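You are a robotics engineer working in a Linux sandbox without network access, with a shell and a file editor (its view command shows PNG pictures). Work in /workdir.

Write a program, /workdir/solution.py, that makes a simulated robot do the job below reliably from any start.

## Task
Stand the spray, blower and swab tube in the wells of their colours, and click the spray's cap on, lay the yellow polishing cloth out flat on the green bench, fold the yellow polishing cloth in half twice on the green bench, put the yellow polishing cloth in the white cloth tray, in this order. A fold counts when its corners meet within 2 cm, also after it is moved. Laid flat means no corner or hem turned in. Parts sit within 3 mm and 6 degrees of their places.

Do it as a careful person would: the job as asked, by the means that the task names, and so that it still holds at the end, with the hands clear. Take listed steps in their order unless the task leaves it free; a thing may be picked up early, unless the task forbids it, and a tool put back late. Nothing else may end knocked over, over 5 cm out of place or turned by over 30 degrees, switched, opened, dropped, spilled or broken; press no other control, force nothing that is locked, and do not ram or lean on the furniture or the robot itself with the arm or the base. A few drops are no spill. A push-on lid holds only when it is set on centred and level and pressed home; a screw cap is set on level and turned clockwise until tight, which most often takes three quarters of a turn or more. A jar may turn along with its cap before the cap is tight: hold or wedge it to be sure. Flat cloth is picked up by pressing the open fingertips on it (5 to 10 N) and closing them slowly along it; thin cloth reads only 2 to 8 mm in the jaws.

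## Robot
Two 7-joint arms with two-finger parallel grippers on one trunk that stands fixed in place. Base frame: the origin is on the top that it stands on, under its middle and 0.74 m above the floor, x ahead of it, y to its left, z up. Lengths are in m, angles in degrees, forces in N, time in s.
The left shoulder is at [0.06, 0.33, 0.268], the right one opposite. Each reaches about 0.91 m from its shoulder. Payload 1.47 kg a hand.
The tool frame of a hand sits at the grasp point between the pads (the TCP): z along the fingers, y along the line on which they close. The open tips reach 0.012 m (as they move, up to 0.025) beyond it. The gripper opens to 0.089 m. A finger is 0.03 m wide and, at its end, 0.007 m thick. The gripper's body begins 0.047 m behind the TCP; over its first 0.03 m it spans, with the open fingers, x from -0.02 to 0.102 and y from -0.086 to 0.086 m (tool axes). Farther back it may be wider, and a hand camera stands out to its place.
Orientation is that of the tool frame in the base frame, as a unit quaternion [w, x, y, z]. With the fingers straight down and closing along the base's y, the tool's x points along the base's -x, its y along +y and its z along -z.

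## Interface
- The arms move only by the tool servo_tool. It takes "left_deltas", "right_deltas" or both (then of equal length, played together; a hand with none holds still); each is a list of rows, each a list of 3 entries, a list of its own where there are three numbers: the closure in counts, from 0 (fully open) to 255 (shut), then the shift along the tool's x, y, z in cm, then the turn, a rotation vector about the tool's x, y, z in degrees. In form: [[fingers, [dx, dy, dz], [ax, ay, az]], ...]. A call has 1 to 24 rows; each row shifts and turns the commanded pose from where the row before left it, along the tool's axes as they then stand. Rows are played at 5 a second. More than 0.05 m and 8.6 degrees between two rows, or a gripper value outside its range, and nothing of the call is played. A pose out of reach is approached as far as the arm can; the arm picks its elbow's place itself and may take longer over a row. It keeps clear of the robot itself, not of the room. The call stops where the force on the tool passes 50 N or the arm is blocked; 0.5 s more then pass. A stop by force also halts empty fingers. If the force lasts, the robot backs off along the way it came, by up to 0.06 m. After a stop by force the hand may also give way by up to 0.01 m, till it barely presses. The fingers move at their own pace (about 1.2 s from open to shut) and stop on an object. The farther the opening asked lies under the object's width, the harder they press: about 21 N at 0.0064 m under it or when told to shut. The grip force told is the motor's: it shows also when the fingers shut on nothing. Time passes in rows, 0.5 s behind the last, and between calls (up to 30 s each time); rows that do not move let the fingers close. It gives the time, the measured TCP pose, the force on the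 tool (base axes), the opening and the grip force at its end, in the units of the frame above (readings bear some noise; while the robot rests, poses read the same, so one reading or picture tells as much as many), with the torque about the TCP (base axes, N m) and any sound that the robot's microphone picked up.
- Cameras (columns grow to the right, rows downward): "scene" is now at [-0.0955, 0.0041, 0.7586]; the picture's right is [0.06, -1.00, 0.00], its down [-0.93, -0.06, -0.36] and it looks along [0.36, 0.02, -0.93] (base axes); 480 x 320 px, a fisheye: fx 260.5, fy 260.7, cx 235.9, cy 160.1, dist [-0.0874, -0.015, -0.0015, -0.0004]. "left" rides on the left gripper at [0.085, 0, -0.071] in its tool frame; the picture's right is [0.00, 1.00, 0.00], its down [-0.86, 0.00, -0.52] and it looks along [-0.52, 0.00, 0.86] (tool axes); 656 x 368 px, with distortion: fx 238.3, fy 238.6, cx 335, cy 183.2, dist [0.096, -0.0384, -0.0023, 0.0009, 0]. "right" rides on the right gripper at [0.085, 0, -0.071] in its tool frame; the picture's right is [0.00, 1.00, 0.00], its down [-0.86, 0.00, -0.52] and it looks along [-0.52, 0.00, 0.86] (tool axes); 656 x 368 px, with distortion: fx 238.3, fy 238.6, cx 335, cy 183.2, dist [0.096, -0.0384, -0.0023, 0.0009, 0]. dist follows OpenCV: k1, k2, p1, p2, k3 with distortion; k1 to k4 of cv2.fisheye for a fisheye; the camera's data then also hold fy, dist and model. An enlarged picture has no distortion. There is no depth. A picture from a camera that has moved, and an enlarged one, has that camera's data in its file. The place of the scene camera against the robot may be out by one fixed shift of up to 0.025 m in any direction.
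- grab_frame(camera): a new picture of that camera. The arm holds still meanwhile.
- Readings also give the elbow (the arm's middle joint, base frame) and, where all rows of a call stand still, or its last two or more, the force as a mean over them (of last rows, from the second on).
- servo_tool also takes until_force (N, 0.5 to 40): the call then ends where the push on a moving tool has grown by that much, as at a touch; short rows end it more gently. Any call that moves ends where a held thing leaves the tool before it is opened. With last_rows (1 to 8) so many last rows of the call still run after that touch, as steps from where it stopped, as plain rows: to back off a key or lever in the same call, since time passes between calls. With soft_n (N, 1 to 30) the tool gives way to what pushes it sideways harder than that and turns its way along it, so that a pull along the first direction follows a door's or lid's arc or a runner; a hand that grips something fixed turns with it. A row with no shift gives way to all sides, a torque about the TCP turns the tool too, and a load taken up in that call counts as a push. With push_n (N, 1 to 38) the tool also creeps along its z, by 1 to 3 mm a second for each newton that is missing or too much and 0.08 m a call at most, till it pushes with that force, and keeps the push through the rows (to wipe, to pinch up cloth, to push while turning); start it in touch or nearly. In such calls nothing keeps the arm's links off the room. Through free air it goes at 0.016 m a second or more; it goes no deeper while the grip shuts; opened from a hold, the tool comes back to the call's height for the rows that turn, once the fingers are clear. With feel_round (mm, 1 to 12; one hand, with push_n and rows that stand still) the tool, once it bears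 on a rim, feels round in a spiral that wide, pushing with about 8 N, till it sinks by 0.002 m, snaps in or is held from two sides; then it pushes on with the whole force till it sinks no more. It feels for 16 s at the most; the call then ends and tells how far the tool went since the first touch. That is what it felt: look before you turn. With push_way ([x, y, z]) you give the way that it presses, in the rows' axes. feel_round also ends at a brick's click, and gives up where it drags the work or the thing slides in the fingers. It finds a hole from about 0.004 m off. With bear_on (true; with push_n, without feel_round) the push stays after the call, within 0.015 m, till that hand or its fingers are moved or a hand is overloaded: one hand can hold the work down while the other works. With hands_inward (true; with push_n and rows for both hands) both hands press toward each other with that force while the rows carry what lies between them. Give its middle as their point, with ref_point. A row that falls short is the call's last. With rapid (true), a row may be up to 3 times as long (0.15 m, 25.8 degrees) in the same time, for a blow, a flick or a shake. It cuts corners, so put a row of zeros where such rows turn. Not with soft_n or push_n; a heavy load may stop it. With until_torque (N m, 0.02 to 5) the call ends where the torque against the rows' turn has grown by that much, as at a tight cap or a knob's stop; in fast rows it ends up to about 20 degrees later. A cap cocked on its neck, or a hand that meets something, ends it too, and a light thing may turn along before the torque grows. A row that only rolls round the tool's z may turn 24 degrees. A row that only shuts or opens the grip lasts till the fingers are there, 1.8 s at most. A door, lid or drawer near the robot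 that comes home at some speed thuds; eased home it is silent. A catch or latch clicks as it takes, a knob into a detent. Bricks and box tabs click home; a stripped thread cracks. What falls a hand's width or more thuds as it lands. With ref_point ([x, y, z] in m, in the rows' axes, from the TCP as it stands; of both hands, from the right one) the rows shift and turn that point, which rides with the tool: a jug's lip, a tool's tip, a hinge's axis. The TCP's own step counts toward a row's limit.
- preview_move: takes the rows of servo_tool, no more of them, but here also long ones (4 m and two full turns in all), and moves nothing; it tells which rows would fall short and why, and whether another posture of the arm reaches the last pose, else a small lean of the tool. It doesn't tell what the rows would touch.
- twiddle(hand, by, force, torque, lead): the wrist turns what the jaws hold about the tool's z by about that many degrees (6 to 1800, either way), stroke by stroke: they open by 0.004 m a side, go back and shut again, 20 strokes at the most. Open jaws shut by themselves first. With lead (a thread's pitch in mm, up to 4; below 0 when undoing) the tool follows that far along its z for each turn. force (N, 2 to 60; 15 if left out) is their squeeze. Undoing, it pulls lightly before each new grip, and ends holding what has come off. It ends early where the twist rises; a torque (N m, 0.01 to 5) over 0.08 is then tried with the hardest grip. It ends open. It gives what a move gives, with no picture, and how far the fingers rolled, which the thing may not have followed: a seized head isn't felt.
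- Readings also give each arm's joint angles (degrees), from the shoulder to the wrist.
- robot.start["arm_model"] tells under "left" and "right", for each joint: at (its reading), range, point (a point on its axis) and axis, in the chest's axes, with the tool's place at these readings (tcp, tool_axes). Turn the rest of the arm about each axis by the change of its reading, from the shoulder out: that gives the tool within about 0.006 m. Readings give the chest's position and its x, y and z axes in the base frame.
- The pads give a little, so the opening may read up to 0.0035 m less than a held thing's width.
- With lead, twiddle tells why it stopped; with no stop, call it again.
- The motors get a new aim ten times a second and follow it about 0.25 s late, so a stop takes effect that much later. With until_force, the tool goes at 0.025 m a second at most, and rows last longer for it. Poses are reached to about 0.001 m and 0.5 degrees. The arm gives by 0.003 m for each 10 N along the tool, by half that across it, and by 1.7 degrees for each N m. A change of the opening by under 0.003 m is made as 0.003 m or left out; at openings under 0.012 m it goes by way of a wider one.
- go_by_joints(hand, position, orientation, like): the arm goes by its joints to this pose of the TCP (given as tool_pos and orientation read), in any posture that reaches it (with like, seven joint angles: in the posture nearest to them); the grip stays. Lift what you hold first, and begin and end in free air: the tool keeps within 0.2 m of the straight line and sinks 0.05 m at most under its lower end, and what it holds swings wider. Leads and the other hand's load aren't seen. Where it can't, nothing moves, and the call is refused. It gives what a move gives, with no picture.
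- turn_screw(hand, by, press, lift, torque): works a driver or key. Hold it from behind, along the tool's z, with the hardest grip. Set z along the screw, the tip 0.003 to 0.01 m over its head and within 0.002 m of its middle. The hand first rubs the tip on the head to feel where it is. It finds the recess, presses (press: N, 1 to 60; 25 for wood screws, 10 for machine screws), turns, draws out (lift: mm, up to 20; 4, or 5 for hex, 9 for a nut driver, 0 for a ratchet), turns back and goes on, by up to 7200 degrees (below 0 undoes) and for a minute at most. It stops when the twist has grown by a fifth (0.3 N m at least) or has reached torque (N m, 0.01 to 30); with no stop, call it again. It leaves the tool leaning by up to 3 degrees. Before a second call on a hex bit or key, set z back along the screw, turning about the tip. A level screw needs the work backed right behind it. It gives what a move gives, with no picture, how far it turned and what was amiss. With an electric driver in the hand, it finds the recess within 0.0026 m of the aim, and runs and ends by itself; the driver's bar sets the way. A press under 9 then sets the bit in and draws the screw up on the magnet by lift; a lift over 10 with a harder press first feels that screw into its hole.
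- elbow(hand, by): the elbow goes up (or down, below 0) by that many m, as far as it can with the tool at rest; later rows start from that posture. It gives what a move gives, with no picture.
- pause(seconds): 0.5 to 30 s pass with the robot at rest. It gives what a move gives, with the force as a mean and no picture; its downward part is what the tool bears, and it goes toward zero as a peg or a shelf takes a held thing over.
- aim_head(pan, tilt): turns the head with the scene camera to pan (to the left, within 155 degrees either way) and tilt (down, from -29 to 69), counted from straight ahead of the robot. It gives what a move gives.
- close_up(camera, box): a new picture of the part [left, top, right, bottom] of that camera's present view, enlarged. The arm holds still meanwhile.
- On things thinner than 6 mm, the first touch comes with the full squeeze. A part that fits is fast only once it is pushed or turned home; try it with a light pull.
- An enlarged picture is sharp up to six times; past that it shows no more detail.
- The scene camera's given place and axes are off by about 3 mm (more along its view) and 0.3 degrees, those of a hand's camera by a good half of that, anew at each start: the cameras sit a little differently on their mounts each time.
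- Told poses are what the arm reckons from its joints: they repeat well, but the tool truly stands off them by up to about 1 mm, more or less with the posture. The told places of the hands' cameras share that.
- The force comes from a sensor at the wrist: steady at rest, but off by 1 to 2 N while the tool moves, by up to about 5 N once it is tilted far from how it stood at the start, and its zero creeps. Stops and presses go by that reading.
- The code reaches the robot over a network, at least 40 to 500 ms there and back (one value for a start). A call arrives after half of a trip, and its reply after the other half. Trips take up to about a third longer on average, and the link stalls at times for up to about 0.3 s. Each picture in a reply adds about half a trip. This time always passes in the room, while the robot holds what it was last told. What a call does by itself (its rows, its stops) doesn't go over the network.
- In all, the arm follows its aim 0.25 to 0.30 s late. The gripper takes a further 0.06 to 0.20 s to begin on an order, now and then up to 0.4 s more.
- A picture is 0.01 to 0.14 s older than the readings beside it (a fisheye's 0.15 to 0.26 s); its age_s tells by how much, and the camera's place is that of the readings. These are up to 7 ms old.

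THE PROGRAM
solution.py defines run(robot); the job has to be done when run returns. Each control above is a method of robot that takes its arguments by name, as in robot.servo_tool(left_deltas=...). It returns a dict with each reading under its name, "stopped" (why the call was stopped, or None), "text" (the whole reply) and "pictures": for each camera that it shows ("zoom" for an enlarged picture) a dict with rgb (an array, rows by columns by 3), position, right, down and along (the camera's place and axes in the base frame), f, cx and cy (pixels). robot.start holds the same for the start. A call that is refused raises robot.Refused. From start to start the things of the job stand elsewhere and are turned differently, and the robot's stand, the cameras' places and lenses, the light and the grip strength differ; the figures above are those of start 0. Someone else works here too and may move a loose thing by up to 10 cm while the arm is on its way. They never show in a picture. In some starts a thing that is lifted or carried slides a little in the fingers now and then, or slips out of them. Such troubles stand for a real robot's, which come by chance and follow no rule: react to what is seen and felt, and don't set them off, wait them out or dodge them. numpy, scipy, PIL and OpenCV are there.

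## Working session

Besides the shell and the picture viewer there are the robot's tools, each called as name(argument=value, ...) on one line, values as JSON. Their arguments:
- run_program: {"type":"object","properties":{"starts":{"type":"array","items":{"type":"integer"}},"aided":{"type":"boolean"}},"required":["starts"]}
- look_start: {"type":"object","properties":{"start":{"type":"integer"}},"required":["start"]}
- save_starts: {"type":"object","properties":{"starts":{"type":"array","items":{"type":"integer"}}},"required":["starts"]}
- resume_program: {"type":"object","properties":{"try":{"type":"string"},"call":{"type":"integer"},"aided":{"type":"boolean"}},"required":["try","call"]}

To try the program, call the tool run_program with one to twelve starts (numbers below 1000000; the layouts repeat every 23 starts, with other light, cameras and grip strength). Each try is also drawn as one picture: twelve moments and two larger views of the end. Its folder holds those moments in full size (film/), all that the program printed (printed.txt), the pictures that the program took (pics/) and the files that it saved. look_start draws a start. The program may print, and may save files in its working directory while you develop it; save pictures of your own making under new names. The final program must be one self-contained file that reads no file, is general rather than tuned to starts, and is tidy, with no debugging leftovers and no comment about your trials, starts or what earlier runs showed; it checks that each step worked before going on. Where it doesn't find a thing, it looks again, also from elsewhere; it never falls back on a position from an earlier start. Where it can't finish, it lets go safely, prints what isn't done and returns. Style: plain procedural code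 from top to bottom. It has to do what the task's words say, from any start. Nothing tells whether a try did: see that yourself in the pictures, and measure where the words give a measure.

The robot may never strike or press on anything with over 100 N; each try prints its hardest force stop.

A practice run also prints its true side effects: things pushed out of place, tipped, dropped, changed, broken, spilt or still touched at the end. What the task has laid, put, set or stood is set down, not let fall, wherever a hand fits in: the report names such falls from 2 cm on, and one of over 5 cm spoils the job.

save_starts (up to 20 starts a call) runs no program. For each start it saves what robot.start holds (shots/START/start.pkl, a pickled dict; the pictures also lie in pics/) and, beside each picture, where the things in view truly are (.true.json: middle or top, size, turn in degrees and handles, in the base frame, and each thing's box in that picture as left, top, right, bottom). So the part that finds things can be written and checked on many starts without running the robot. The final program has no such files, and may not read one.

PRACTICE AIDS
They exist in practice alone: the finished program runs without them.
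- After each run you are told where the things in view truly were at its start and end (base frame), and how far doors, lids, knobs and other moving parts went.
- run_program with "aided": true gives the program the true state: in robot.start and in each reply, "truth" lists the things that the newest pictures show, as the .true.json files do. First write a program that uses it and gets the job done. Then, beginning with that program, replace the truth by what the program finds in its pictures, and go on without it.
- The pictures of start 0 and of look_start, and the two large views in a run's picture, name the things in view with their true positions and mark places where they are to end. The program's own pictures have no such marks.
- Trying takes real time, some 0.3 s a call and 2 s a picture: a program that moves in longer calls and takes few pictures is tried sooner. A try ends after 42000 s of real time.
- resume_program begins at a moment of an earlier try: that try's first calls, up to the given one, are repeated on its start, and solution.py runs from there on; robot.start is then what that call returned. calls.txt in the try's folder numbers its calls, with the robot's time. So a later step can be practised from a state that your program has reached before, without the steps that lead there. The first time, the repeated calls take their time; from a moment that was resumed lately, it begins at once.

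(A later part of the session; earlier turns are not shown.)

View /workdir/out/m.png

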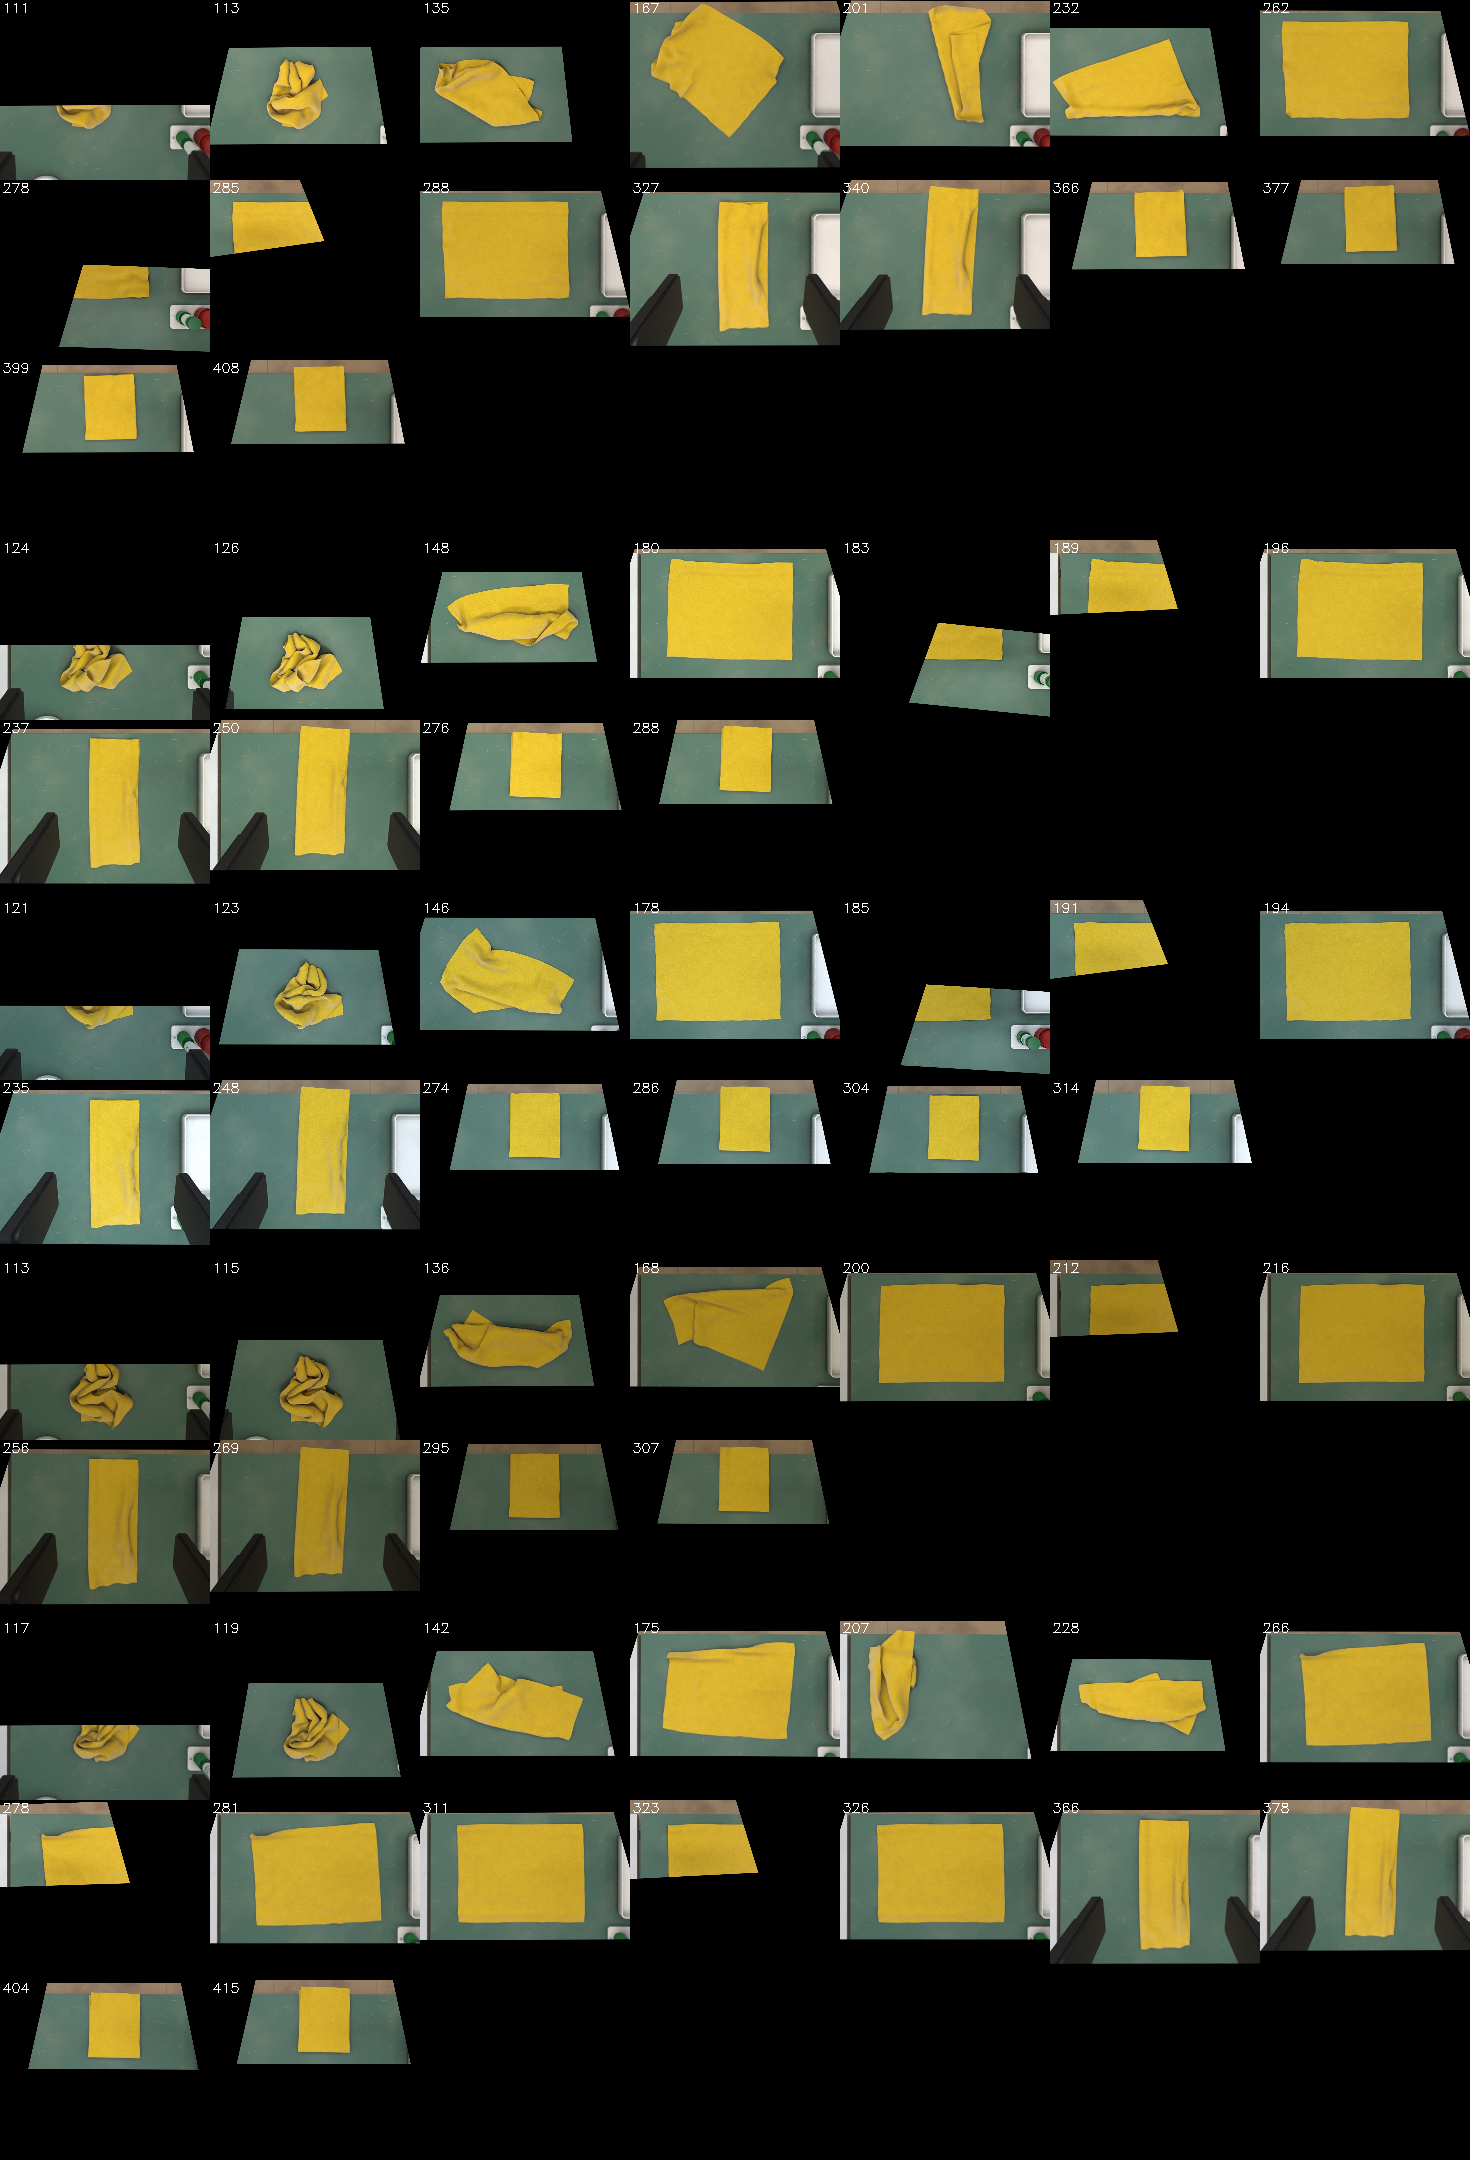

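```bash
cd /workdir && cat src/*.py > solution.py && python3 -m py_compile solution.py && grep -n "bite" solution.py | head -20
```

```text
1753:def clamp_end(corners, layers, bite):
1756:    spot = end - bite * along
1790:            bite = min(IN_JAWS + 0.006 * deeper, overhang - 0.004)
1791:            if clamp_end(corners, layers, bite):
1792:                return corners, bite
1803:    corners, bite = take_end(corners, 2)
1804:    origin, along, hang = vec(state["edge"], far_end(corners)[0][1], 0), heading(0), CLOTH[1] - bite - 0.003
1813:    goal = corner + [-bite - 0.006, OFF_SIDE, 0]
1831:    corners, bite = take_end(corners, 4)
1833:    start = end - bite * along
```

run_program(starts=[124,122,108,109,110,111,112,113,114,115,116,117], aided=false)

```text
start 124: the program ran to its end; ended at 848 s after 455 calls; force stops 0; side effects: none; picture: runs/094_start124/film.png
truly, at the start (base frame, m): cleaner spray middle [0.203, -0.342, 0.055], turned -89.0 degrees; dust blower middle [0.344, -0.393, 0.063], turned -61.0 degrees; swab tube middle [0.261, -0.39, 0.045], turned -66.0 degrees; spray cap middle [0.014, -0.199, 0.015], turned 40.0 degrees; yellow polishing cloth middle [0.216, 0.13, 0.019], its own corners [[0.243, 0.078, 0.001], [0.318, 0.108, 0.011], [0.146, 0.215, 0.003], [0.12, 0.033, 0.001]], 24% lying open; green bench top [0.16, 0.0, 0.0], turned 90.0 degrees; white cloth tray top [0.38, -0.22, 0.004], turned 90.0 degrees; white cloth tray middle [0.38, -0.22, 0.013], turned 90.0 degrees; door lever middle [-0.272, -0.611, 0.281], turned to -0.0 degrees (shut 0.0, open 40.0); door middle [-0.272, -0.9, 0.259], turned to 0.0 degrees (shut 0.0, open 100.0)
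truly, at the end (base frame, m): cleaner spray middle [0.19, -0.25, 0.06], turned -89.0 degrees; dust blower middle [0.19, -0.186, 0.068], turned -61.0 degrees; swab tube middle [0.19, -0.126, 0.05], turned 10.0 degrees; spray cap middle [0.19, -0.25, 0.106], turned 40.0 degrees; yellow polishing cloth middle [0.382, -0.224, 0.008], its own corners [[0.472, -0.292, 0.005], [0.471, -0.289, 0.007], [0.471, -0.295, 0.013], [0.468, -0.295, 0.015]], 25% lying open; green bench top [0.16, 0.0, 0.0], turned 90.0 degrees; white cloth tray top [0.38, -0.22, 0.004], turned 90.0 degrees; red test lead middle [0.208, 0.61, 0.003]; yellow test lead middle [0.208, 0.726, 0.003]; red plug middle [0.081, 0.584, 0.006], turned 90.0 degrees; red plug middle [0.081, 0.636, 0.006], turned 90.0 degrees; white cloth tray middle [0.38, -0.22, 0.013], turned 90.0 degrees; yellow plug middle [0.084, 0.7, 0.006], turned 90.0 degrees; yellow plug middle [0.084, 0.752, 0.006], turned 90.0 degrees
truly, parts that move: door lever turns from 0 (shut) to 40 (open) degrees: -0 at the start, -0 to -0 on the way, -0 at the end; door turns from 0 (shut) to 100 (open) degrees: 0 at the start, 0 to 0 on the way, 0 at the end

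start 122: the program ran to its end; ended at 905 s after 483 calls; force stops 4, the hardest at 59 N; side effects: none; picture: runs/094_start122/film.png
truly, at the start (base frame, m): dust blower middle [0.318, -0.434, 0.063], turned 100.0 degrees; swab tube middle [0.41, -0.426, 0.045], turned -177.0 degrees; spray cap middle [0.473, -0.419, 0.015], turned -123.0 degrees; yellow polishing cloth middle [0.186, 0.088, 0.017], its own corners [[0.227, 0.045, 0.001], [0.296, 0.068, 0.018], [0.121, 0.181, 0.002], [0.093, -0.009, 0.001]], 26% lying open; green bench top [0.16, -0.05, 0.0], turned 90.0 degrees; white cloth tray top [0.38, -0.27, 0.004], turned 90.0 degrees; white cloth tray middle [0.38, -0.27, 0.013], turned 90.0 degrees
truly, at the end (base frame, m): cleaner spray middle [0.19, -0.3, 0.06], turned -165.0 degrees; dust blower middle [0.19, -0.236, 0.068], turned 99.0 degrees; swab tube middle [0.189, -0.174, 0.05], turned -132.0 degrees; spray cap middle [0.19, -0.3, 0.106], turned -81.0 degrees; yellow polishing cloth middle [0.393, -0.272, 0.008], its own corners [[0.486, -0.338, 0.006], [0.479, -0.341, 0.005], [0.48, -0.344, 0.012], [0.482, -0.343, 0.006]], 27% lying open; green bench top [0.16, -0.05, 0.0], turned 90.0 degrees; white cloth tray top [0.38, -0.27, 0.004], turned 90.0 degrees; red test lead middle [0.208, 0.56, 0.003]; yellow test lead middle [0.208, 0.676, 0.003]; white cloth tray middle [0.38, -0.27, 0.013], turned 90.0 degrees; red plug middle [0.081, 0.534, 0.006], turned 90.0 degrees; red plug middle [0.081, 0.586, 0.006], turned 90.0 degrees; yellow plug middle [0.084, 0.65, 0.006], turned 90.0 degrees; yellow plug middle [0.084, 0.702, 0.006], turned 90.0 degrees

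start 108: the program ran to its end; ended at 616 s after 349 calls; force stops 1, the hardest at 57 N; side effects: none; picture: runs/094_start108/film.png
truly, at the start (base frame, m): dust blower middle [0.412, -0.403, 0.063], turned 159.0 degrees; swab tube middle [0.547, -0.364, 0.045], turned -180.0 degrees; spray cap middle [0.135, -0.233, 0.015], turned 34.0 degrees; yellow polishing cloth middle [0.25, 0.196, 0.018], its own corners [[0.31, 0.188, 0.001], [0.35, 0.252, 0.005], [0.159, 0.234, 0.001], [0.27, 0.066, 0.002]], 25% lying open; green bench top [0.21, 0.0, 0.0], turned 90.0 degrees; white cloth tray top [0.43, -0.22, 0.004], turned 90.0 degrees; white cloth tray middle [0.43, -0.22, 0.013], turned 90.0 degrees
truly, at the end (base frame, m): cleaner spray middle [0.24, -0.249, 0.06], turned -45.0 degrees; dust blower middle [0.241, -0.186, 0.068], turned 159.0 degrees; swab tube middle [0.24, -0.124, 0.05], turned -168.0 degrees; spray cap middle [0.24, -0.249, 0.106], turned 34.0 degrees; yellow polishing cloth middle [0.441, -0.22, 0.008], its own corners [[0.532, -0.289, 0.007], [0.531, -0.289, 0.005], [0.527, -0.29, 0.014], [0.531, -0.288, 0.009]], 26% lying open; green bench top [0.21, 0.0, 0.0], turned 90.0 degrees; white cloth tray top [0.43, -0.22, 0.004], turned 90.0 degrees; red test lead middle [0.258, 0.61, 0.003]; red plug middle [0.131, 0.584, 0.006], turned 90.0 degrees; yellow test lead middle [0.258, 0.726, 0.003]; red plug middle [0.131, 0.636, 0.006], turned 90.0 degrees; yellow plug middle [0.134, 0.7, 0.006], turned 90.0 degrees; white cloth tray middle [0.43, -0.22, 0.013], turned 90.0 degrees; yellow plug middle [0.134, 0.752, 0.006], turned 90.0 degrees

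start 109: the program ran to its end; ended at 1197 s after 561 calls; force stops 0; side effects: none; picture: runs/094_start109/film.png
truly, at the start (base frame, m): cleaner spray middle [0.101, -0.21, 0.055], turned 106.0 degrees; dust blower middle [0.357, -0.373, 0.063], turned 86.0 degrees; swab tube middle [0.201, -0.371, 0.045], turned -9.0 degrees; spray cap middle [0.261, -0.353, 0.015], turned 5.0 degrees; yellow polishing cloth middle [0.283, 0.134, 0.019], its own corners [[0.352, 0.101, 0.001], [0.394, 0.172, 0.011], [0.196, 0.188, 0.002], [0.257, 0.045, 0.001]], 24% lying open; green bench top [0.21, 0.0, 0.0], turned 90.0 degrees; white cloth tray top [0.43, -0.22, 0.004], turned 90.0 degrees; white cloth tray middle [0.43, -0.22, 0.013], turned 90.0 degrees
truly, at the end (base frame, m): cleaner spray middle [0.24, -0.25, 0.06], turned 106.0 degrees; dust blower middle [0.241, -0.186, 0.068], turned 86.0 degrees; swab tube middle [0.24, -0.126, 0.05], turned 66.0 degrees; spray cap middle [0.24, -0.25, 0.106], turned 6.0 degrees; yellow polishing cloth middle [0.433, -0.223, 0.008], its own corners [[0.526, -0.289, 0.007], [0.522, -0.289, 0.005], [0.52, -0.294, 0.015], [0.522, -0.295, 0.005]], 27% lying open; green bench top [0.21, 0.0, 0.0], turned 90.0 degrees; white cloth tray top [0.43, -0.22, 0.004], turned 90.0 degrees; red test lead middle [0.258, 0.61, 0.003]; red plug middle [0.131, 0.584, 0.006], turned 90.0 degrees; yellow test lead middle [0.258, 0.726, 0.003]; red plug middle [0.131, 0.636, 0.006], turned 90.0 degrees; yellow plug middle [0.134, 0.7, 0.006], turned 90.0 degrees; white cloth tray middle [0.43, -0.22, 0.013], turned 90.0 degrees; yellow plug middle [0.134, 0.752, 0.006], turned 90.0 degrees

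start 110: the program ran to its end; ended at 643 s after 348 calls; force stops 0; side effects: none; picture: runs/094_start110/film.png
truly, at the start (base frame, m): cleaner spray middle [0.188, -0.338, 0.055], turned -24.0 degrees; dust blower middle [0.473, -0.451, 0.063], turned -47.0 degrees; swab tube middle [0.31, -0.411, 0.045], turned 64.0 degrees; spray cap middle [0.243, -0.44, 0.015], turned -172.0 degrees; yellow polishing cloth middle [0.316, 0.202, 0.018], its own corners [[0.364, 0.147, 0.001], [0.433, 0.198, 0.01], [0.25, 0.262, 0.014], [0.23, 0.115, 0.001]], 23% lying open; green bench top [0.21, -0.05, 0.0], turned 90.0 degrees; white cloth tray top [0.43, -0.27, 0.004], turned 90.0 degrees; door lever middle [-0.222, -0.661, 0.281], turned to -0.0 degrees (shut 0.0, open 40.0); door middle [-0.222, -0.95, 0.259], turned to 0.0 degrees (shut 0.0, open 100.0); white cloth tray middle [0.43, -0.27, 0.013], turned 90.0 degrees
truly, at the end (base frame, m): cleaner spray middle [0.241, -0.3, 0.06], turned -24.0 degrees; dust blower middle [0.24, -0.236, 0.068], turned -47.0 degrees; swab tube middle [0.24, -0.175, 0.05], turned 94.0 degrees; spray cap middle [0.241, -0.3, 0.106], turned -174.0 degrees; yellow polishing cloth middle [0.434, -0.273, 0.008], its own corners [[0.525, -0.344, 0.009], [0.521, -0.341, 0.015], [0.524, -0.343, 0.005], [0.525, -0.339, 0.007]], 26% lying open; green bench top [0.21, -0.05, 0.0], turned 90.0 degrees; white cloth tray top [0.43, -0.27, 0.004], turned 90.0 degrees; red test lead middle [0.258, 0.56, 0.003]; yellow test lead middle [0.258, 0.676, 0.003]; red plug middle [0.131, 0.534, 0.006], turned 90.0 degrees; red plug middle [0.131, 0.586, 0.006], turned 90.0 degrees; yellow plug middle [0.134, 0.65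, 0.006], turned 90.0 degrees; white cloth tray middle [0.43, -0.27, 0.013], turned 90.0 degrees; yellow plug middle [0.134, 0.702, 0.006], turned 90.0 degrees
truly, parts that move: door lever turns from 0 (shut) to 40 (open) degrees: -0 at the start, -0 to -0 on the way, -0 at the end; door turns from 0 (shut) to 100 (open) degrees: 0 at the start, 0 to 0 on the way, 0 at the end

start 111: the program ran to its end; ended at 778 s after 388 calls; force stops 0; side effects: none; picture: runs/094_start111/film.png
truly, at the start (base frame, m): cleaner spray middle [0.1, -0.163, 0.055], turned -161.0 degrees; dust blower middle [0.336, -0.329, 0.063], turned -29.0 degrees; swab tube middle [0.531, -0.327, 0.045], turned -180.0 degrees; spray cap middle [0.187, -0.33, 0.015], turned -66.0 degrees; yellow polishing cloth middle [0.355, 0.182, 0.015], its own corners [[0.393, 0.137, 0.001], [0.463, 0.152, 0.015], [0.268, 0.284, 0.002], [0.252, 0.098, 0.001]], 27% lying open; green bench top [0.21, 0.05, 0.0], turned 90.0 degrees; white cloth tray top [0.43, -0.17, 0.004], turned 90.0 degrees; white cloth tray middle [0.43, -0.17, 0.013], turned 90.0 degrees
truly, at the end (base frame, m): cleaner spray middle [0.24, -0.2, 0.06], turned -162.0 degrees; dust blower middle [0.24, -0.135, 0.068], turned -29.0 degrees; swab tube middle [0.24, -0.075, 0.05], turned -150.0 degrees; spray cap middle [0.24, -0.2, 0.106], turned -66.0 degrees; yellow polishing cloth middle [0.432, -0.171, 0.008], its own corners [[0.518, -0.244, 0.014], [0.523, -0.241, 0.014], [0.523, -0.241, 0.007], [0.522, -0.236, 0.005]], 27% lying open; green bench top [0.21, 0.05, 0.0], turned 90.0 degrees; white cloth tray top [0.43, -0.17, 0.004], turned 90.0 degrees; red test lead middle [0.258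, 0.66, 0.003]; red plug middle [0.131, 0.634, 0.006], turned 90.0 degrees; red plug middle [0.131, 0.686, 0.006], turned 90.0 degrees; yellow test lead middle [0.258, 0.776, 0.003]; yellow plug middle [0.134, 0.75, 0.006], turned 90.0 degrees; white cloth tray middle [0.43, -0.17, 0.013], turned 90.0 degrees; yellow plug middle [0.134, 0.802, 0.006], turned 90.0 degrees

start 112: the program ran to its end; ended at 684 s after 320 calls; force stops 0; side effects: none; picture: runs/094_start112/film.png
truly, at the start (base frame, m): cleaner spray middle [0.547, -0.374, 0.055], turned -164.0 degrees; dust blower middle [0.441, -0.376, 0.063], turned 76.0 degrees; spray cap middle [0.327, -0.358, 0.015], turned 37.0 degrees; yellow polishing cloth middle [0.281, 0.141, 0.017], its own corners [[0.354, 0.095, 0.001], [0.394, 0.166, 0.008], [0.2, 0.198, 0.001], [0.253, 0.033, 0.001]], 25% lying open; green bench top [0.21, 0.0, 0.0], turned 90.0 degrees; white cloth tray top [0.43, -0.22, 0.004], turned 90.0 degrees; white cloth tray middle [0.43, -0.22, 0.013], turned 90.0 degrees
truly, at the end (base frame, m): cleaner spray middle [0.241, -0.25, 0.06], turned -164.0 degrees; dust blower middle [0.24, -0.186, 0.068], turned 76.0 degrees; swab tube middle [0.24, -0.125, 0.05], turned 123.0 degrees; spray cap middle [0.241, -0.25, 0.106], turned 156.0 degrees; yellow polishing cloth middle [0.433, -0.222, 0.009], its own corners [[0.524, -0.29, 0.007], [0.521, -0.29, 0.005], [0.519, -0.296, 0.011], [0.521, -0.294, 0.008]], 26% lying open; green bench top [0.21, 0.0, 0.0], turned 90.0 degrees; white cloth tray top [0.43, -0.22, 0.004], turned 90.0 degrees; red test lead middle [0.258, 0.61, 0.003]; red plug middle [0.131, 0.584, 0.006], turned 90.0 degrees;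 yellow test lead middle [0.258, 0.726, 0.003]; red plug middle [0.131, 0.636, 0.006], turned 90.0 degrees; yellow plug middle [0.134, 0.7, 0.006], turned 90.0 degrees; white cloth tray middle [0.43, -0.22, 0.013], turned 90.0 degrees; yellow plug middle [0.134, 0.752, 0.006], turned 90.0 degrees

start 113: the program ran to its end; ended at 538 s after 293 calls; force stops 0; side effects: none; picture: runs/094_start113/film.png
truly, at the start (base frame, m): cleaner spray middle [0.315, -0.373, 0.055], turned -102.0 degrees; dust blower middle [0.145, -0.223, 0.063], turned 19.0 degrees; swab tube middle [0.537, -0.401, 0.045], turned 49.0 degrees; spray cap middle [0.206, -0.355, 0.015], turned -85.0 degrees; yellow polishing cloth middle [0.302, 0.193, 0.016], its own corners [[0.341, 0.164, 0.001], [0.418, 0.191, 0.008], [0.238, 0.26, 0.001], [0.214, 0.093, 0.001]], 24% lying open; green bench top [0.21, 0.0, 0.0], turned 90.0 degrees; white cloth tray top [0.43, -0.22, 0.004], turned 90.0 degrees; white cloth tray middle [0.43, -0.22, 0.013], turned 90.0 degrees
truly, at the end (base frame, m): cleaner spray middle [0.24, -0.251, 0.06], turned -102.0 degrees; dust blower middle [0.24, -0.185, 0.068], turned 19.0 degrees; swab tube middle [0.24, -0.126, 0.05], turned 79.0 degrees; spray cap middle [0.24, -0.251, 0.106], turned -85.0 degrees; yellow polishing cloth middle [0.434, -0.222, 0.008], its own corners [[0.523, -0.291, 0.009], [0.524, -0.293, 0.007], [0.527, -0.283, 0.007], [0.525, -0.291, 0.005]], 26% lying open; green bench top [0.21, 0.0, 0.0], turned 90.0 degrees; white cloth tray top [0.43, -0.22, 0.004], turned 90.0 degrees; red test lead middle [0.258, 0.61, 0.003]; red plug middle [0.131, 0.584, 0.006], turned 90.0 degrees; yellow test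 lead middle [0.258, 0.726, 0.003]; red plug middle [0.131, 0.636, 0.006], turned 90.0 degrees; yellow plug middle [0.134, 0.7, 0.006], turned 90.0 degrees; white cloth tray middle [0.43, -0.22, 0.013], turned 90.0 degrees; yellow plug middle [0.134, 0.752, 0.006], turned 90.0 degrees

start 114: the program ran to its end; ended at 810 s after 431 calls; force stops 0; side effects: none; picture: runs/094_start114/film.png
truly, at the start (base frame, m): cleaner spray middle [0.569, -0.364, 0.055], turned 28.0 degrees; dust blower middle [0.422, -0.403, 0.063], turned 28.0 degrees; swab tube middle [0.178, -0.277, 0.045], turned 138.0 degrees; spray cap middle [0.501, -0.374, 0.015], turned -35.0 degrees; yellow polishing cloth middle [0.297, 0.14, 0.019], its own corners [[0.353, 0.09, 0.001], [0.406, 0.147, 0.013], [0.221, 0.222, 0.001], [0.261, 0.034, 0.001]], 22% lying open; green bench top [0.21, 0.0, 0.0], turned 90.0 degrees; white cloth tray top [0.43, -0.22, 0.004], turned 90.0 degrees; white cloth tray middle [0.43, -0.22, 0.013], turned 90.0 degrees
truly, at the end (base frame, m): cleaner spray middle [0.241, -0.249, 0.06], turned 28.0 degrees; dust blower middle [0.241, -0.187, 0.068], turned 28.0 degrees; swab tube middle [0.24, -0.125, 0.05], turned -87.0 degrees; spray cap middle [0.241, -0.249, 0.106], turned -59.0 degrees; yellow polishing cloth middle [0.44, -0.221, 0.008], its own corners [[0.527, -0.294, 0.012], [0.534, -0.286, 0.012], [0.53, -0.287, 0.006], [0.53, -0.284, 0.005]], 27% lying open; green bench top [0.21, 0.0, 0.0], turned 90.0 degrees; white cloth tray top [0.43, -0.22, 0.004], turned 90.0 degrees; red test lead middle [0.258, 0.61, 0.003]; red plug middle [0.131, 0.584, 0.006], turned 90.0 degrees; yellow test lead middle [0.258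, 0.726, 0.003]; red plug middle [0.131, 0.636, 0.006], turned 90.0 degrees; yellow plug middle [0.134, 0.7, 0.006], turned 90.0 degrees; white cloth tray middle [0.43, -0.22, 0.013], turned 90.0 degrees; yellow plug middle [0.134, 0.752, 0.006], turned 90.0 degrees

start 115: the program ran to its end; ended at 555 s after 310 calls; force stops 0; side effects: none; picture: runs/094_start115/film.png
truly, at the start (base frame, m): cleaner spray middle [0.187, -0.299, 0.055], turned -18.0 degrees; dust blower middle [0.369, -0.332, 0.063], turned -144.0 degrees; swab tube middle [0.44, -0.323, 0.045], turned -63.0 degrees; spray cap middle [0.25, -0.308, 0.015], turned 83.0 degrees; yellow polishing cloth middle [0.266, 0.229, 0.017], its own corners [[0.305, 0.191, 0.001], [0.375, 0.208, 0.018], [0.203, 0.335, 0.002], [0.173, 0.137, 0.001]], 25% lying open; green bench top [0.21, 0.05, 0.0], turned 90.0 degrees; white cloth tray top [0.43, -0.17, 0.004], turned 90.0 degrees; white cloth tray middle [0.43, -0.17, 0.013], turned 90.0 degrees
truly, at the end (base frame, m): cleaner spray middle [0.241, -0.2, 0.06], turned -17.0 degrees; dust blower middle [0.24, -0.136, 0.068], turned -144.0 degrees; swab tube middle [0.241, -0.076, 0.05], turned -32.0 degrees; spray cap middle [0.241, -0.2, 0.106], turned 83.0 degrees; yellow polishing cloth middle [0.43, -0.172, 0.008], its own corners [[0.517, -0.244, 0.015], [0.52, -0.243, 0.014], [0.521, -0.239, 0.011], [0.518, -0.235, 0.008]], 27% lying open; green bench top [0.21, 0.05, 0.0], turned 90.0 degrees; white cloth tray top [0.43, -0.17, 0.004], turned 90.0 degrees; red test lead middle [0.258, 0.66, 0.003]; red plug middle [0.131, 0.634, 0.006], turned 90.0 degrees; red plug middle [0.131, 0.686, 0.006], turned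 90.0 degrees; yellow test lead middle [0.258, 0.776, 0.003]; yellow plug middle [0.134, 0.75, 0.006], turned 90.0 degrees; white cloth tray middle [0.43, -0.17, 0.013], turned 90.0 degrees; yellow plug middle [0.134, 0.802, 0.006], turned 90.0 degrees

start 116: the program ran to its end; ended at 547 s after 310 calls; force stops 0; side effects: none; picture: runs/094_start116/film.png
truly, at the start (base frame, m): cleaner spray middle [0.275, -0.362, 0.055], turned 29.0 degrees; dust blower middle [0.118, -0.224, 0.063], turned -90.0 degrees; swab tube middle [0.587, -0.326, 0.045], turned -157.0 degrees; spray cap middle [0.51, -0.358, 0.015], turned -42.0 degrees; yellow polishing cloth middle [0.262, 0.199, 0.02], its own corners [[0.325, 0.157, 0.001], [0.372, 0.218, 0.014], [0.195, 0.275, 0.001], [0.24, 0.071, 0.003]], 23% lying open; green bench top [0.21, 0.05, 0.0], turned 90.0 degrees; white cloth tray top [0.43, -0.17, 0.004], turned 90.0 degrees; white cloth tray middle [0.43, -0.17, 0.013], turned 90.0 degrees
truly, at the end (base frame, m): cleaner spray middle [0.241, -0.201, 0.06], turned 29.0 degrees; dust blower middle [0.24, -0.135, 0.068], turned -90.0 degrees; swab tube middle [0.239, -0.076, 0.05], turned -127.0 degrees; spray cap middle [0.241, -0.201, 0.106], turned -42.0 degrees; yellow polishing cloth middle [0.428, -0.173, 0.008], its own corners [[0.519, -0.24, 0.007], [0.519, -0.24, 0.005], [0.514, -0.246, 0.011], [0.514, -0.245, 0.006]], 26% lying open; green bench top [0.21, 0.05, 0.0], turned 90.0 degrees; white cloth tray top [0.43, -0.17, 0.004], turned 90.0 degrees; red test lead middle [0.258, 0.66, 0.003]; red plug middle [0.131, 0.634, 0.006], turned 90.0 degrees; red plug middle [0.131, 0.686, 0.006], turned 90.0 degrees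; yellow test lead middle [0.258, 0.776, 0.003]; yellow plug middle [0.134, 0.75, 0.006], turned 90.0 degrees; white cloth tray middle [0.43, -0.17, 0.013], turned 90.0 degrees; yellow plug middle [0.134, 0.802, 0.006], turned 90.0 degrees

start 117: the program ran to its end; ended at 588 s after 297 calls; force stops 0; side effects: none; picture: runs/094_start117/film.png
truly, at the start (base frame, m): dust blower middle [0.295, -0.39, 0.063], turned 153.0 degrees; swab tube middle [0.532, -0.383, 0.045], turned 157.0 degrees; spray cap middle [0.069, -0.17, 0.015], turned -158.0 degrees; yellow polishing cloth middle [0.242, 0.122, 0.019], its own corners [[0.308, 0.08, 0.001], [0.344, 0.151, 0.007], [0.171, 0.181, 0.011], [0.197, 0.02, 0.001]], 20% lying open; green bench top [0.21, 0.0, 0.0], turned 90.0 degrees; white cloth tray top [0.43, -0.22, 0.004], turned 90.0 degrees; white cloth tray middle [0.43, -0.22, 0.013], turned 90.0 degrees
truly, at the end (base frame, m): cleaner spray middle [0.24, -0.25, 0.06], turned -100.0 degrees; dust blower middle [0.24, -0.185, 0.068], turned 153.0 degrees; swab tube middle [0.239, -0.125, 0.05], turned -173.0 degrees; spray cap middle [0.24, -0.25, 0.106], turned -160.0 degrees; yellow polishing cloth middle [0.439, -0.221, 0.008], its own corners [[0.53, -0.289, 0.006], [0.529, -0.29, 0.005], [0.526, -0.293, 0.012], [0.526, -0.292, 0.01]], 26% lying open; green bench top [0.21, 0.0, 0.0], turned 90.0 degrees; white cloth tray top [0.43, -0.22, 0.004], turned 90.0 degrees; red test lead middle [0.258, 0.61, 0.003]; red plug middle [0.131, 0.584, 0.006], turned 90.0 degrees; yellow test lead middle [0.258, 0.726, 0.003]; red plug middle [0.131, 0.636, 0.006], turned 90.0 degrees; yellow plug middle [0.134, 0.7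, 0.006], turned 90.0 degrees; white cloth tray middle [0.43, -0.22, 0.013], turned 90.0 degrees; yellow plug middle [0.134, 0.752, 0.006], turned 90.0 degrees
```

```bash
cd /workdir; cp -r src dev/src_094; cp solution.py dev/solution_094.py; for s in 122 108 113; do echo == $s; ls runs/094_start$s runs/094_start$s/film | tr '\n' ' '; cat runs/094_start$s/printed.txt; sed -n 60,150p runs/094_start$s/calls.txt | awk '{printf "%s:%.1f%s ", $1,$2-t,substr($4,1,2); t=$2}'; echo; done; grep -v -E "^[0-9]+ [0-9.]+ s [a-z_]+$" runs/094_start122/calls.txt | head
```

```text
== 122
runs/094_start122: calls.txt film film.png pics printed.txt solution.py  runs/094_start122/film: 00_0s.png 01_41s.png 02_75s.png 03_101s.png 04_146s.png 05_215s.png 06_304s.png 07_424s.png 08_590s.png 09_690s.png 10_809s.png 11_905s.png 60:83.8cl 61:0.9se 62:3.0se 63:2.2se 64:1.2se 65:1.2se 66:0.3cl 67:2.0el 68:1.4se 69:2.3go 70:1.5se 71:0.0gr 72:1.5se 73:0.1gr 74:0.3cl 75:1.3se 76:1.8se 77:1.6se 78:1.2se 79:4.1se 80:0.0cl 81:0.9se 82:2.9se 83:1.6se 84:1.9se 85:1.8se 86:1.8se 87:1.2se 88:1.3se 89:0.0cl 90:1.5se 91:1.1se 92:1.2se 93:1.5se 94:1.9se 95:1.8se 96:1.8se 97:1.4se 98:1.5se 99:1.6go 100:1.9go 101:0.0gr 102:0.1cl 103:0.2gr 104:0.1cl 105:3.3go 106:1.8se 107:0.8se 108:2.1se 109:1.4se 110:3.2se 111:5.5se 112:1.4se 113:0.9el 114:5.5se 115:3.6se 116:3.4se 117:1.6se 118:1.1se 119:0.9el 120:1.6se 121:1.9go 122:1.5se 123:0.0gr 124:0.1cl 125:3.4go 126:3.1go 127:1.8se 128:0.8se 129:2.1se 130:1.4se 131:3.2se 132:2.7se 133:0.8se 134:2.0se 135:1.4se 136:3.2se 137:4.5se 138:4.3se 139:0.9el 140:5.5se 141:3.0se 142:3.5se 143:3.4se 144:1.7se 145:1.2se 146:1.6se 147:2.4se 148:3.7go 149:2.4go 150:1.5se 
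== 108
runs/094_start108: calls.txt film film.png pics printed.txt solution.py  runs/094_start108/film: 00_0s.png 01_27s.png 02_62s.png 03_84s.png 04_115s.png 05_144s.png 06_196s.png 07_250s.png 08_314s.png 09_391s.png 10_511s.png 11_616s.png 60:83.7se 61:0.1cl 62:0.9se 63:2.5se 64:1.5se 65:4.2se 66:2.0se 67:1.7se 68:1.2se 69:2.7se 70:0.9go 71:1.4se 72:0.1gr 73:1.5se 74:0.1gr 75:0.5cl 76:1.3se 77:1.7se 78:1.6se 79:1.2se 80:4.5se 81:0.0cl 82:0.9se 83:3.1se 84:1.7se 85:1.2se 86:1.3se 87:0.0cl 88:1.2el 89:1.5se 90:1.5go 91:1.4se 92:0.1gr 93:1.5se 94:0.0gr 95:0.2cl 96:1.3se 97:1.6se 98:1.4se 99:1.1se 100:2.4se 101:0.1cl 102:0.9se 103:3.0se 104:1.8se 105:1.8se 106:1.3se 107:1.2se 108:0.1cl 109:1.5se 110:2.6go 111:2.7go 112:0.1gr 113:0.1cl 114:0.2gr 115:0.2cl 116:3.0go 117:2.7se 118:0.8se 119:1.8se 120:1.5se 121:3.2se 122:5.5se 123:1.8se 124:5.4se 125:3.7se 126:3.4se 127:1.6se 128:1.3se 129:1.6se 130:2.5go 131:2.6se 132:0.1gr 133:0.2cl 134:3.3go 135:3.1go 136:2.8se 137:0.8se 138:1.9se 139:1.4se 140:3.2se 141:1.9se 142:0.8se 143:2.0se 144:1.5se 145:3.2se 146:4.8se 147:1.7se 148:5.7se 149:2.7se 150:3.5se 
== 113
runs/094_start113: calls.txt film film.png pics printed.txt solution.py  runs/094_start113/film: 00_0s.png 01_30s.png 02_55s.png 03_80s.png 04_104s.png 05_134s.png 06_185s.png 07_237s.png 08_296s.png 09_369s.png 10_458s.png 11_538s.png 60:87.5se 61:4.9se 62:0.1cl 63:1.0se 64:3.0se 65:2.0se 66:1.3se 67:1.2se 68:0.2cl 69:1.5el 70:1.4se 71:1.9go 72:1.4se 73:0.1gr 74:1.7se 75:0.1gr 76:0.2cl 77:1.4se 78:1.8se 79:1.5se 80:1.1se 81:2.7se 82:0.1cl 83:1.0se 84:3.1se 85:1.8se 86:1.9se 87:1.3se 88:1.3se 89:0.1cl 90:1.6se 91:1.4go 92:2.7go 93:0.1gr 94:0.2cl 95:0.2gr 96:0.3cl 97:4.0go 98:1.8se 99:0.9se 100:2.3se 101:1.5se 102:3.2se 103:5.5se 104:1.1se 105:0.9el 106:5.5se 107:3.7se 108:3.5se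 109:1.8se 110:1.0se 111:1.0el 112:1.7se 113:2.5go 114:2.2se 115:0.2gr 116:0.2cl 117:2.3go 118:3.1go 119:2.7se 120:0.9se 121:2.0se 122:1.5se 123:3.2se 124:1.9se 125:0.9se 126:2.0se 127:1.5se 128:3.3se 129:3.4se 130:1.7se 131:1.4se 132:0.9se 133:2.1se 134:1.5se 135:3.2se 136:3.9se 137:2.0se 138:5.7se 139:3.0se 140:3.5se 141:3.5se 142:1.7se 143:1.3se 144:1.8se 145:2.5se 146:2.8go 147:2.2go 148:1.4se 149:0.1gr 150:0.3cl 
```

View /workdir/runs/094_start122/film.png

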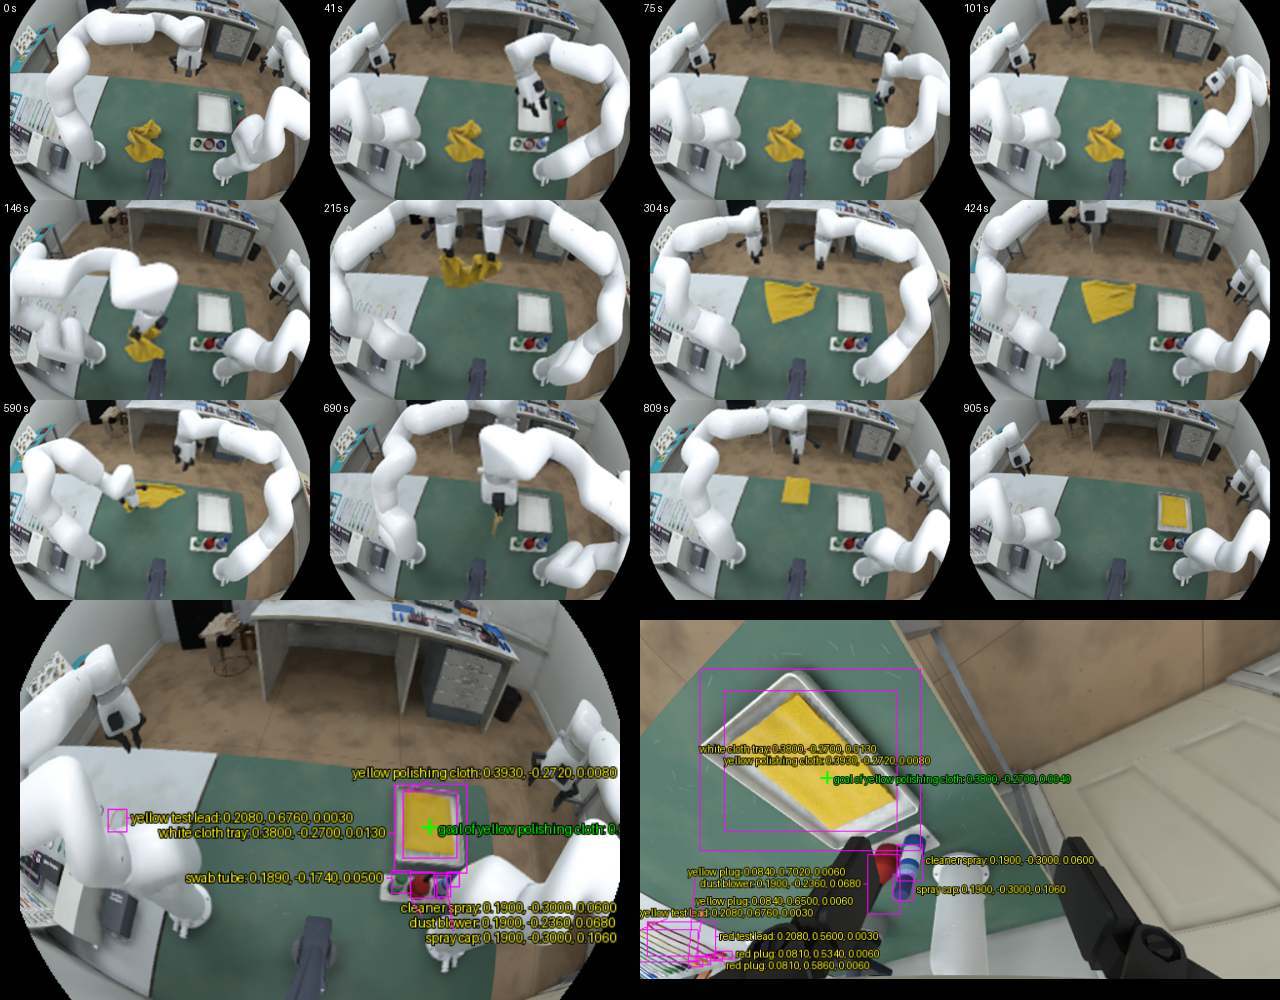

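```bash
cd /workdir && for s in 122 108 113; do echo == $s; n=$(wc -l < runs/094_start$s/calls.txt); k=$([ $s = 122 ] && echo 175 || echo 110); tail -n $k runs/094_start$s/calls.txt | awk '{c=substr($4,1,2); if(c=="go") printf "\n%s ",$1; printf "%.1f%s ", $2-t,(c=="se"?"":c); t=$2}' | grep -v gr.*cl; done; ls -l --time-style=full-iso runs/094_start*/calls.txt | awk '{print $7,$9}' | cut -c1-5,19-
```

```text
== 122

309 578.0go 
310 2.4go 1.8 0.9 2.0 1.4 3.3 1.8 0.8 1.8 1.5 3.8 4.2 1.8 0.9el 5.5 3.0 3.4 3.5 1.6 1.2 1.7 2.4 
332 3.6go 
352 2.8go 
353 2.9go 2.2 0.1gr 1.1 0.8 2.0 1.5 3.2 1.4 0.1gr 1.6 0.8 1.9 1.4 3.2 6.3 2.1 1.2el 0.9el 5.4 1.1 0.0gr 0.1gr 1.0el 2.6 3.4 3.4 1.7 1.2 0.9el 2.5 3.2 
385 2.9go 
386 2.7go 
394 2.8go 1.7 1.6 3.2 1.3 1.8 
403 2.9go 1.8 1.6 3.2 3.7 1.7 0.1gr 5.6 5.4 3.3 0.0gr 2.1 3.4 1.7 1.6 
418 2.8go 
419 2.5go 2.4 0.1gr 
422 2.8go 
429 2.7go 1.6 1.7 3.2 1.1 1.8 
438 2.8go 1.6 1.8 3.3 3.6 1.6 0.1gr 2.1 3.4 1.6 1.5 
449 2.6go 1.6 1.6 3.3 1.0 1.8 
458 2.8go 1.6 1.6 3.3 1.0 1.8 
467 2.8go 1.7 1.8 3.4 3.7 1.6 0.1gr 5.4 5.3 3.4 1.6 1.6 
479 2.8go 
480 1.8go 0.0gr 
482 1.2go 
483 1.6go 
== 108
416.1cl 
253 2.1go 
254 3.0go 1.4 0.1gr 1.7 0.8 1.8 1.5 3.2 2.2 0.1gr 1.1 0.8 1.9 1.4 3.2 4.0 5.5 1.1 0.1gr 0.2gr 2.6 3.4 3.4 1.7 1.2 1.7 2.4 
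281 2.4go 
289 2.9go 1.6 1.7 3.2 1.3 1.8 
298 2.9go 2.4 2.7 3.5 3.6 1.6 0.1gr 5.7 5.4 3.2 0.1gr 2.1 3.4 1.7 1.3 
313 3.0go 
314 1.7go 1.6 0.1gr 
317 1.9go 
324 2.7go 1.8 1.6 3.3 1.0 1.8 
333 2.8go 1.7 1.7 3.4 3.6 1.7 0.1gr 5.5 5.5 4.0 1.6 1.7 
345 3.0go 
346 1.9go 0.0gr 
348 1.1go 
349 1.7go 
== 113

193 4.0go 
194 3.7go 1.4 0.1gr 1.7 0.9 2.1 1.4 3.3 1.5 0.1gr 1.1 0.9 2.1 1.4 3.3 5.5 2.3 1.5el 5.5 1.2 0.1gr 0.2gr 1.1el 2.4 3.5 3.5 1.6 1.3 1.0el 1.7 2.4 
225 2.6go 
233 2.9go 1.7 1.7 3.3 1.2 2.1 
242 2.9go 2.5 2.6 3.5 3.7 2.4 0.1gr 5.8 6.3 3.2 0.1gr 2.2 3.5 1.6 1.1 
257 3.1go 
258 1.7go 1.7 0.1gr 
261 2.8go 
268 2.8go 1.7 1.7 3.2 1.3 1.9 
277 2.8go 2.5 2.7 3.4 3.7 1.7 0.1gr 5.5 5.5 3.6 1.7 1.9 
289 3.0go 
290 1.8go 0.1gr 
292 1.2go 
293 1.8go 
00:00 runs/094_start108/calls.txt
00:00 runs/094_start109/calls.txt
00:00 runs/094_start110/calls.txt
00:00 runs/094_start111/calls.txt
00:00 runs/094_start112/calls.txt
00:00 runs/094_start113/calls.txt
00:00 runs/094_start114/calls.txt
00:00 runs/094_start115/calls.txt
00:00 runs/094_start116/calls.txt
00:00 runs/094_start117/calls.txt
00:00 runs/094_start122/calls.txt
00:00 runs/094_start124/calls.txt
```

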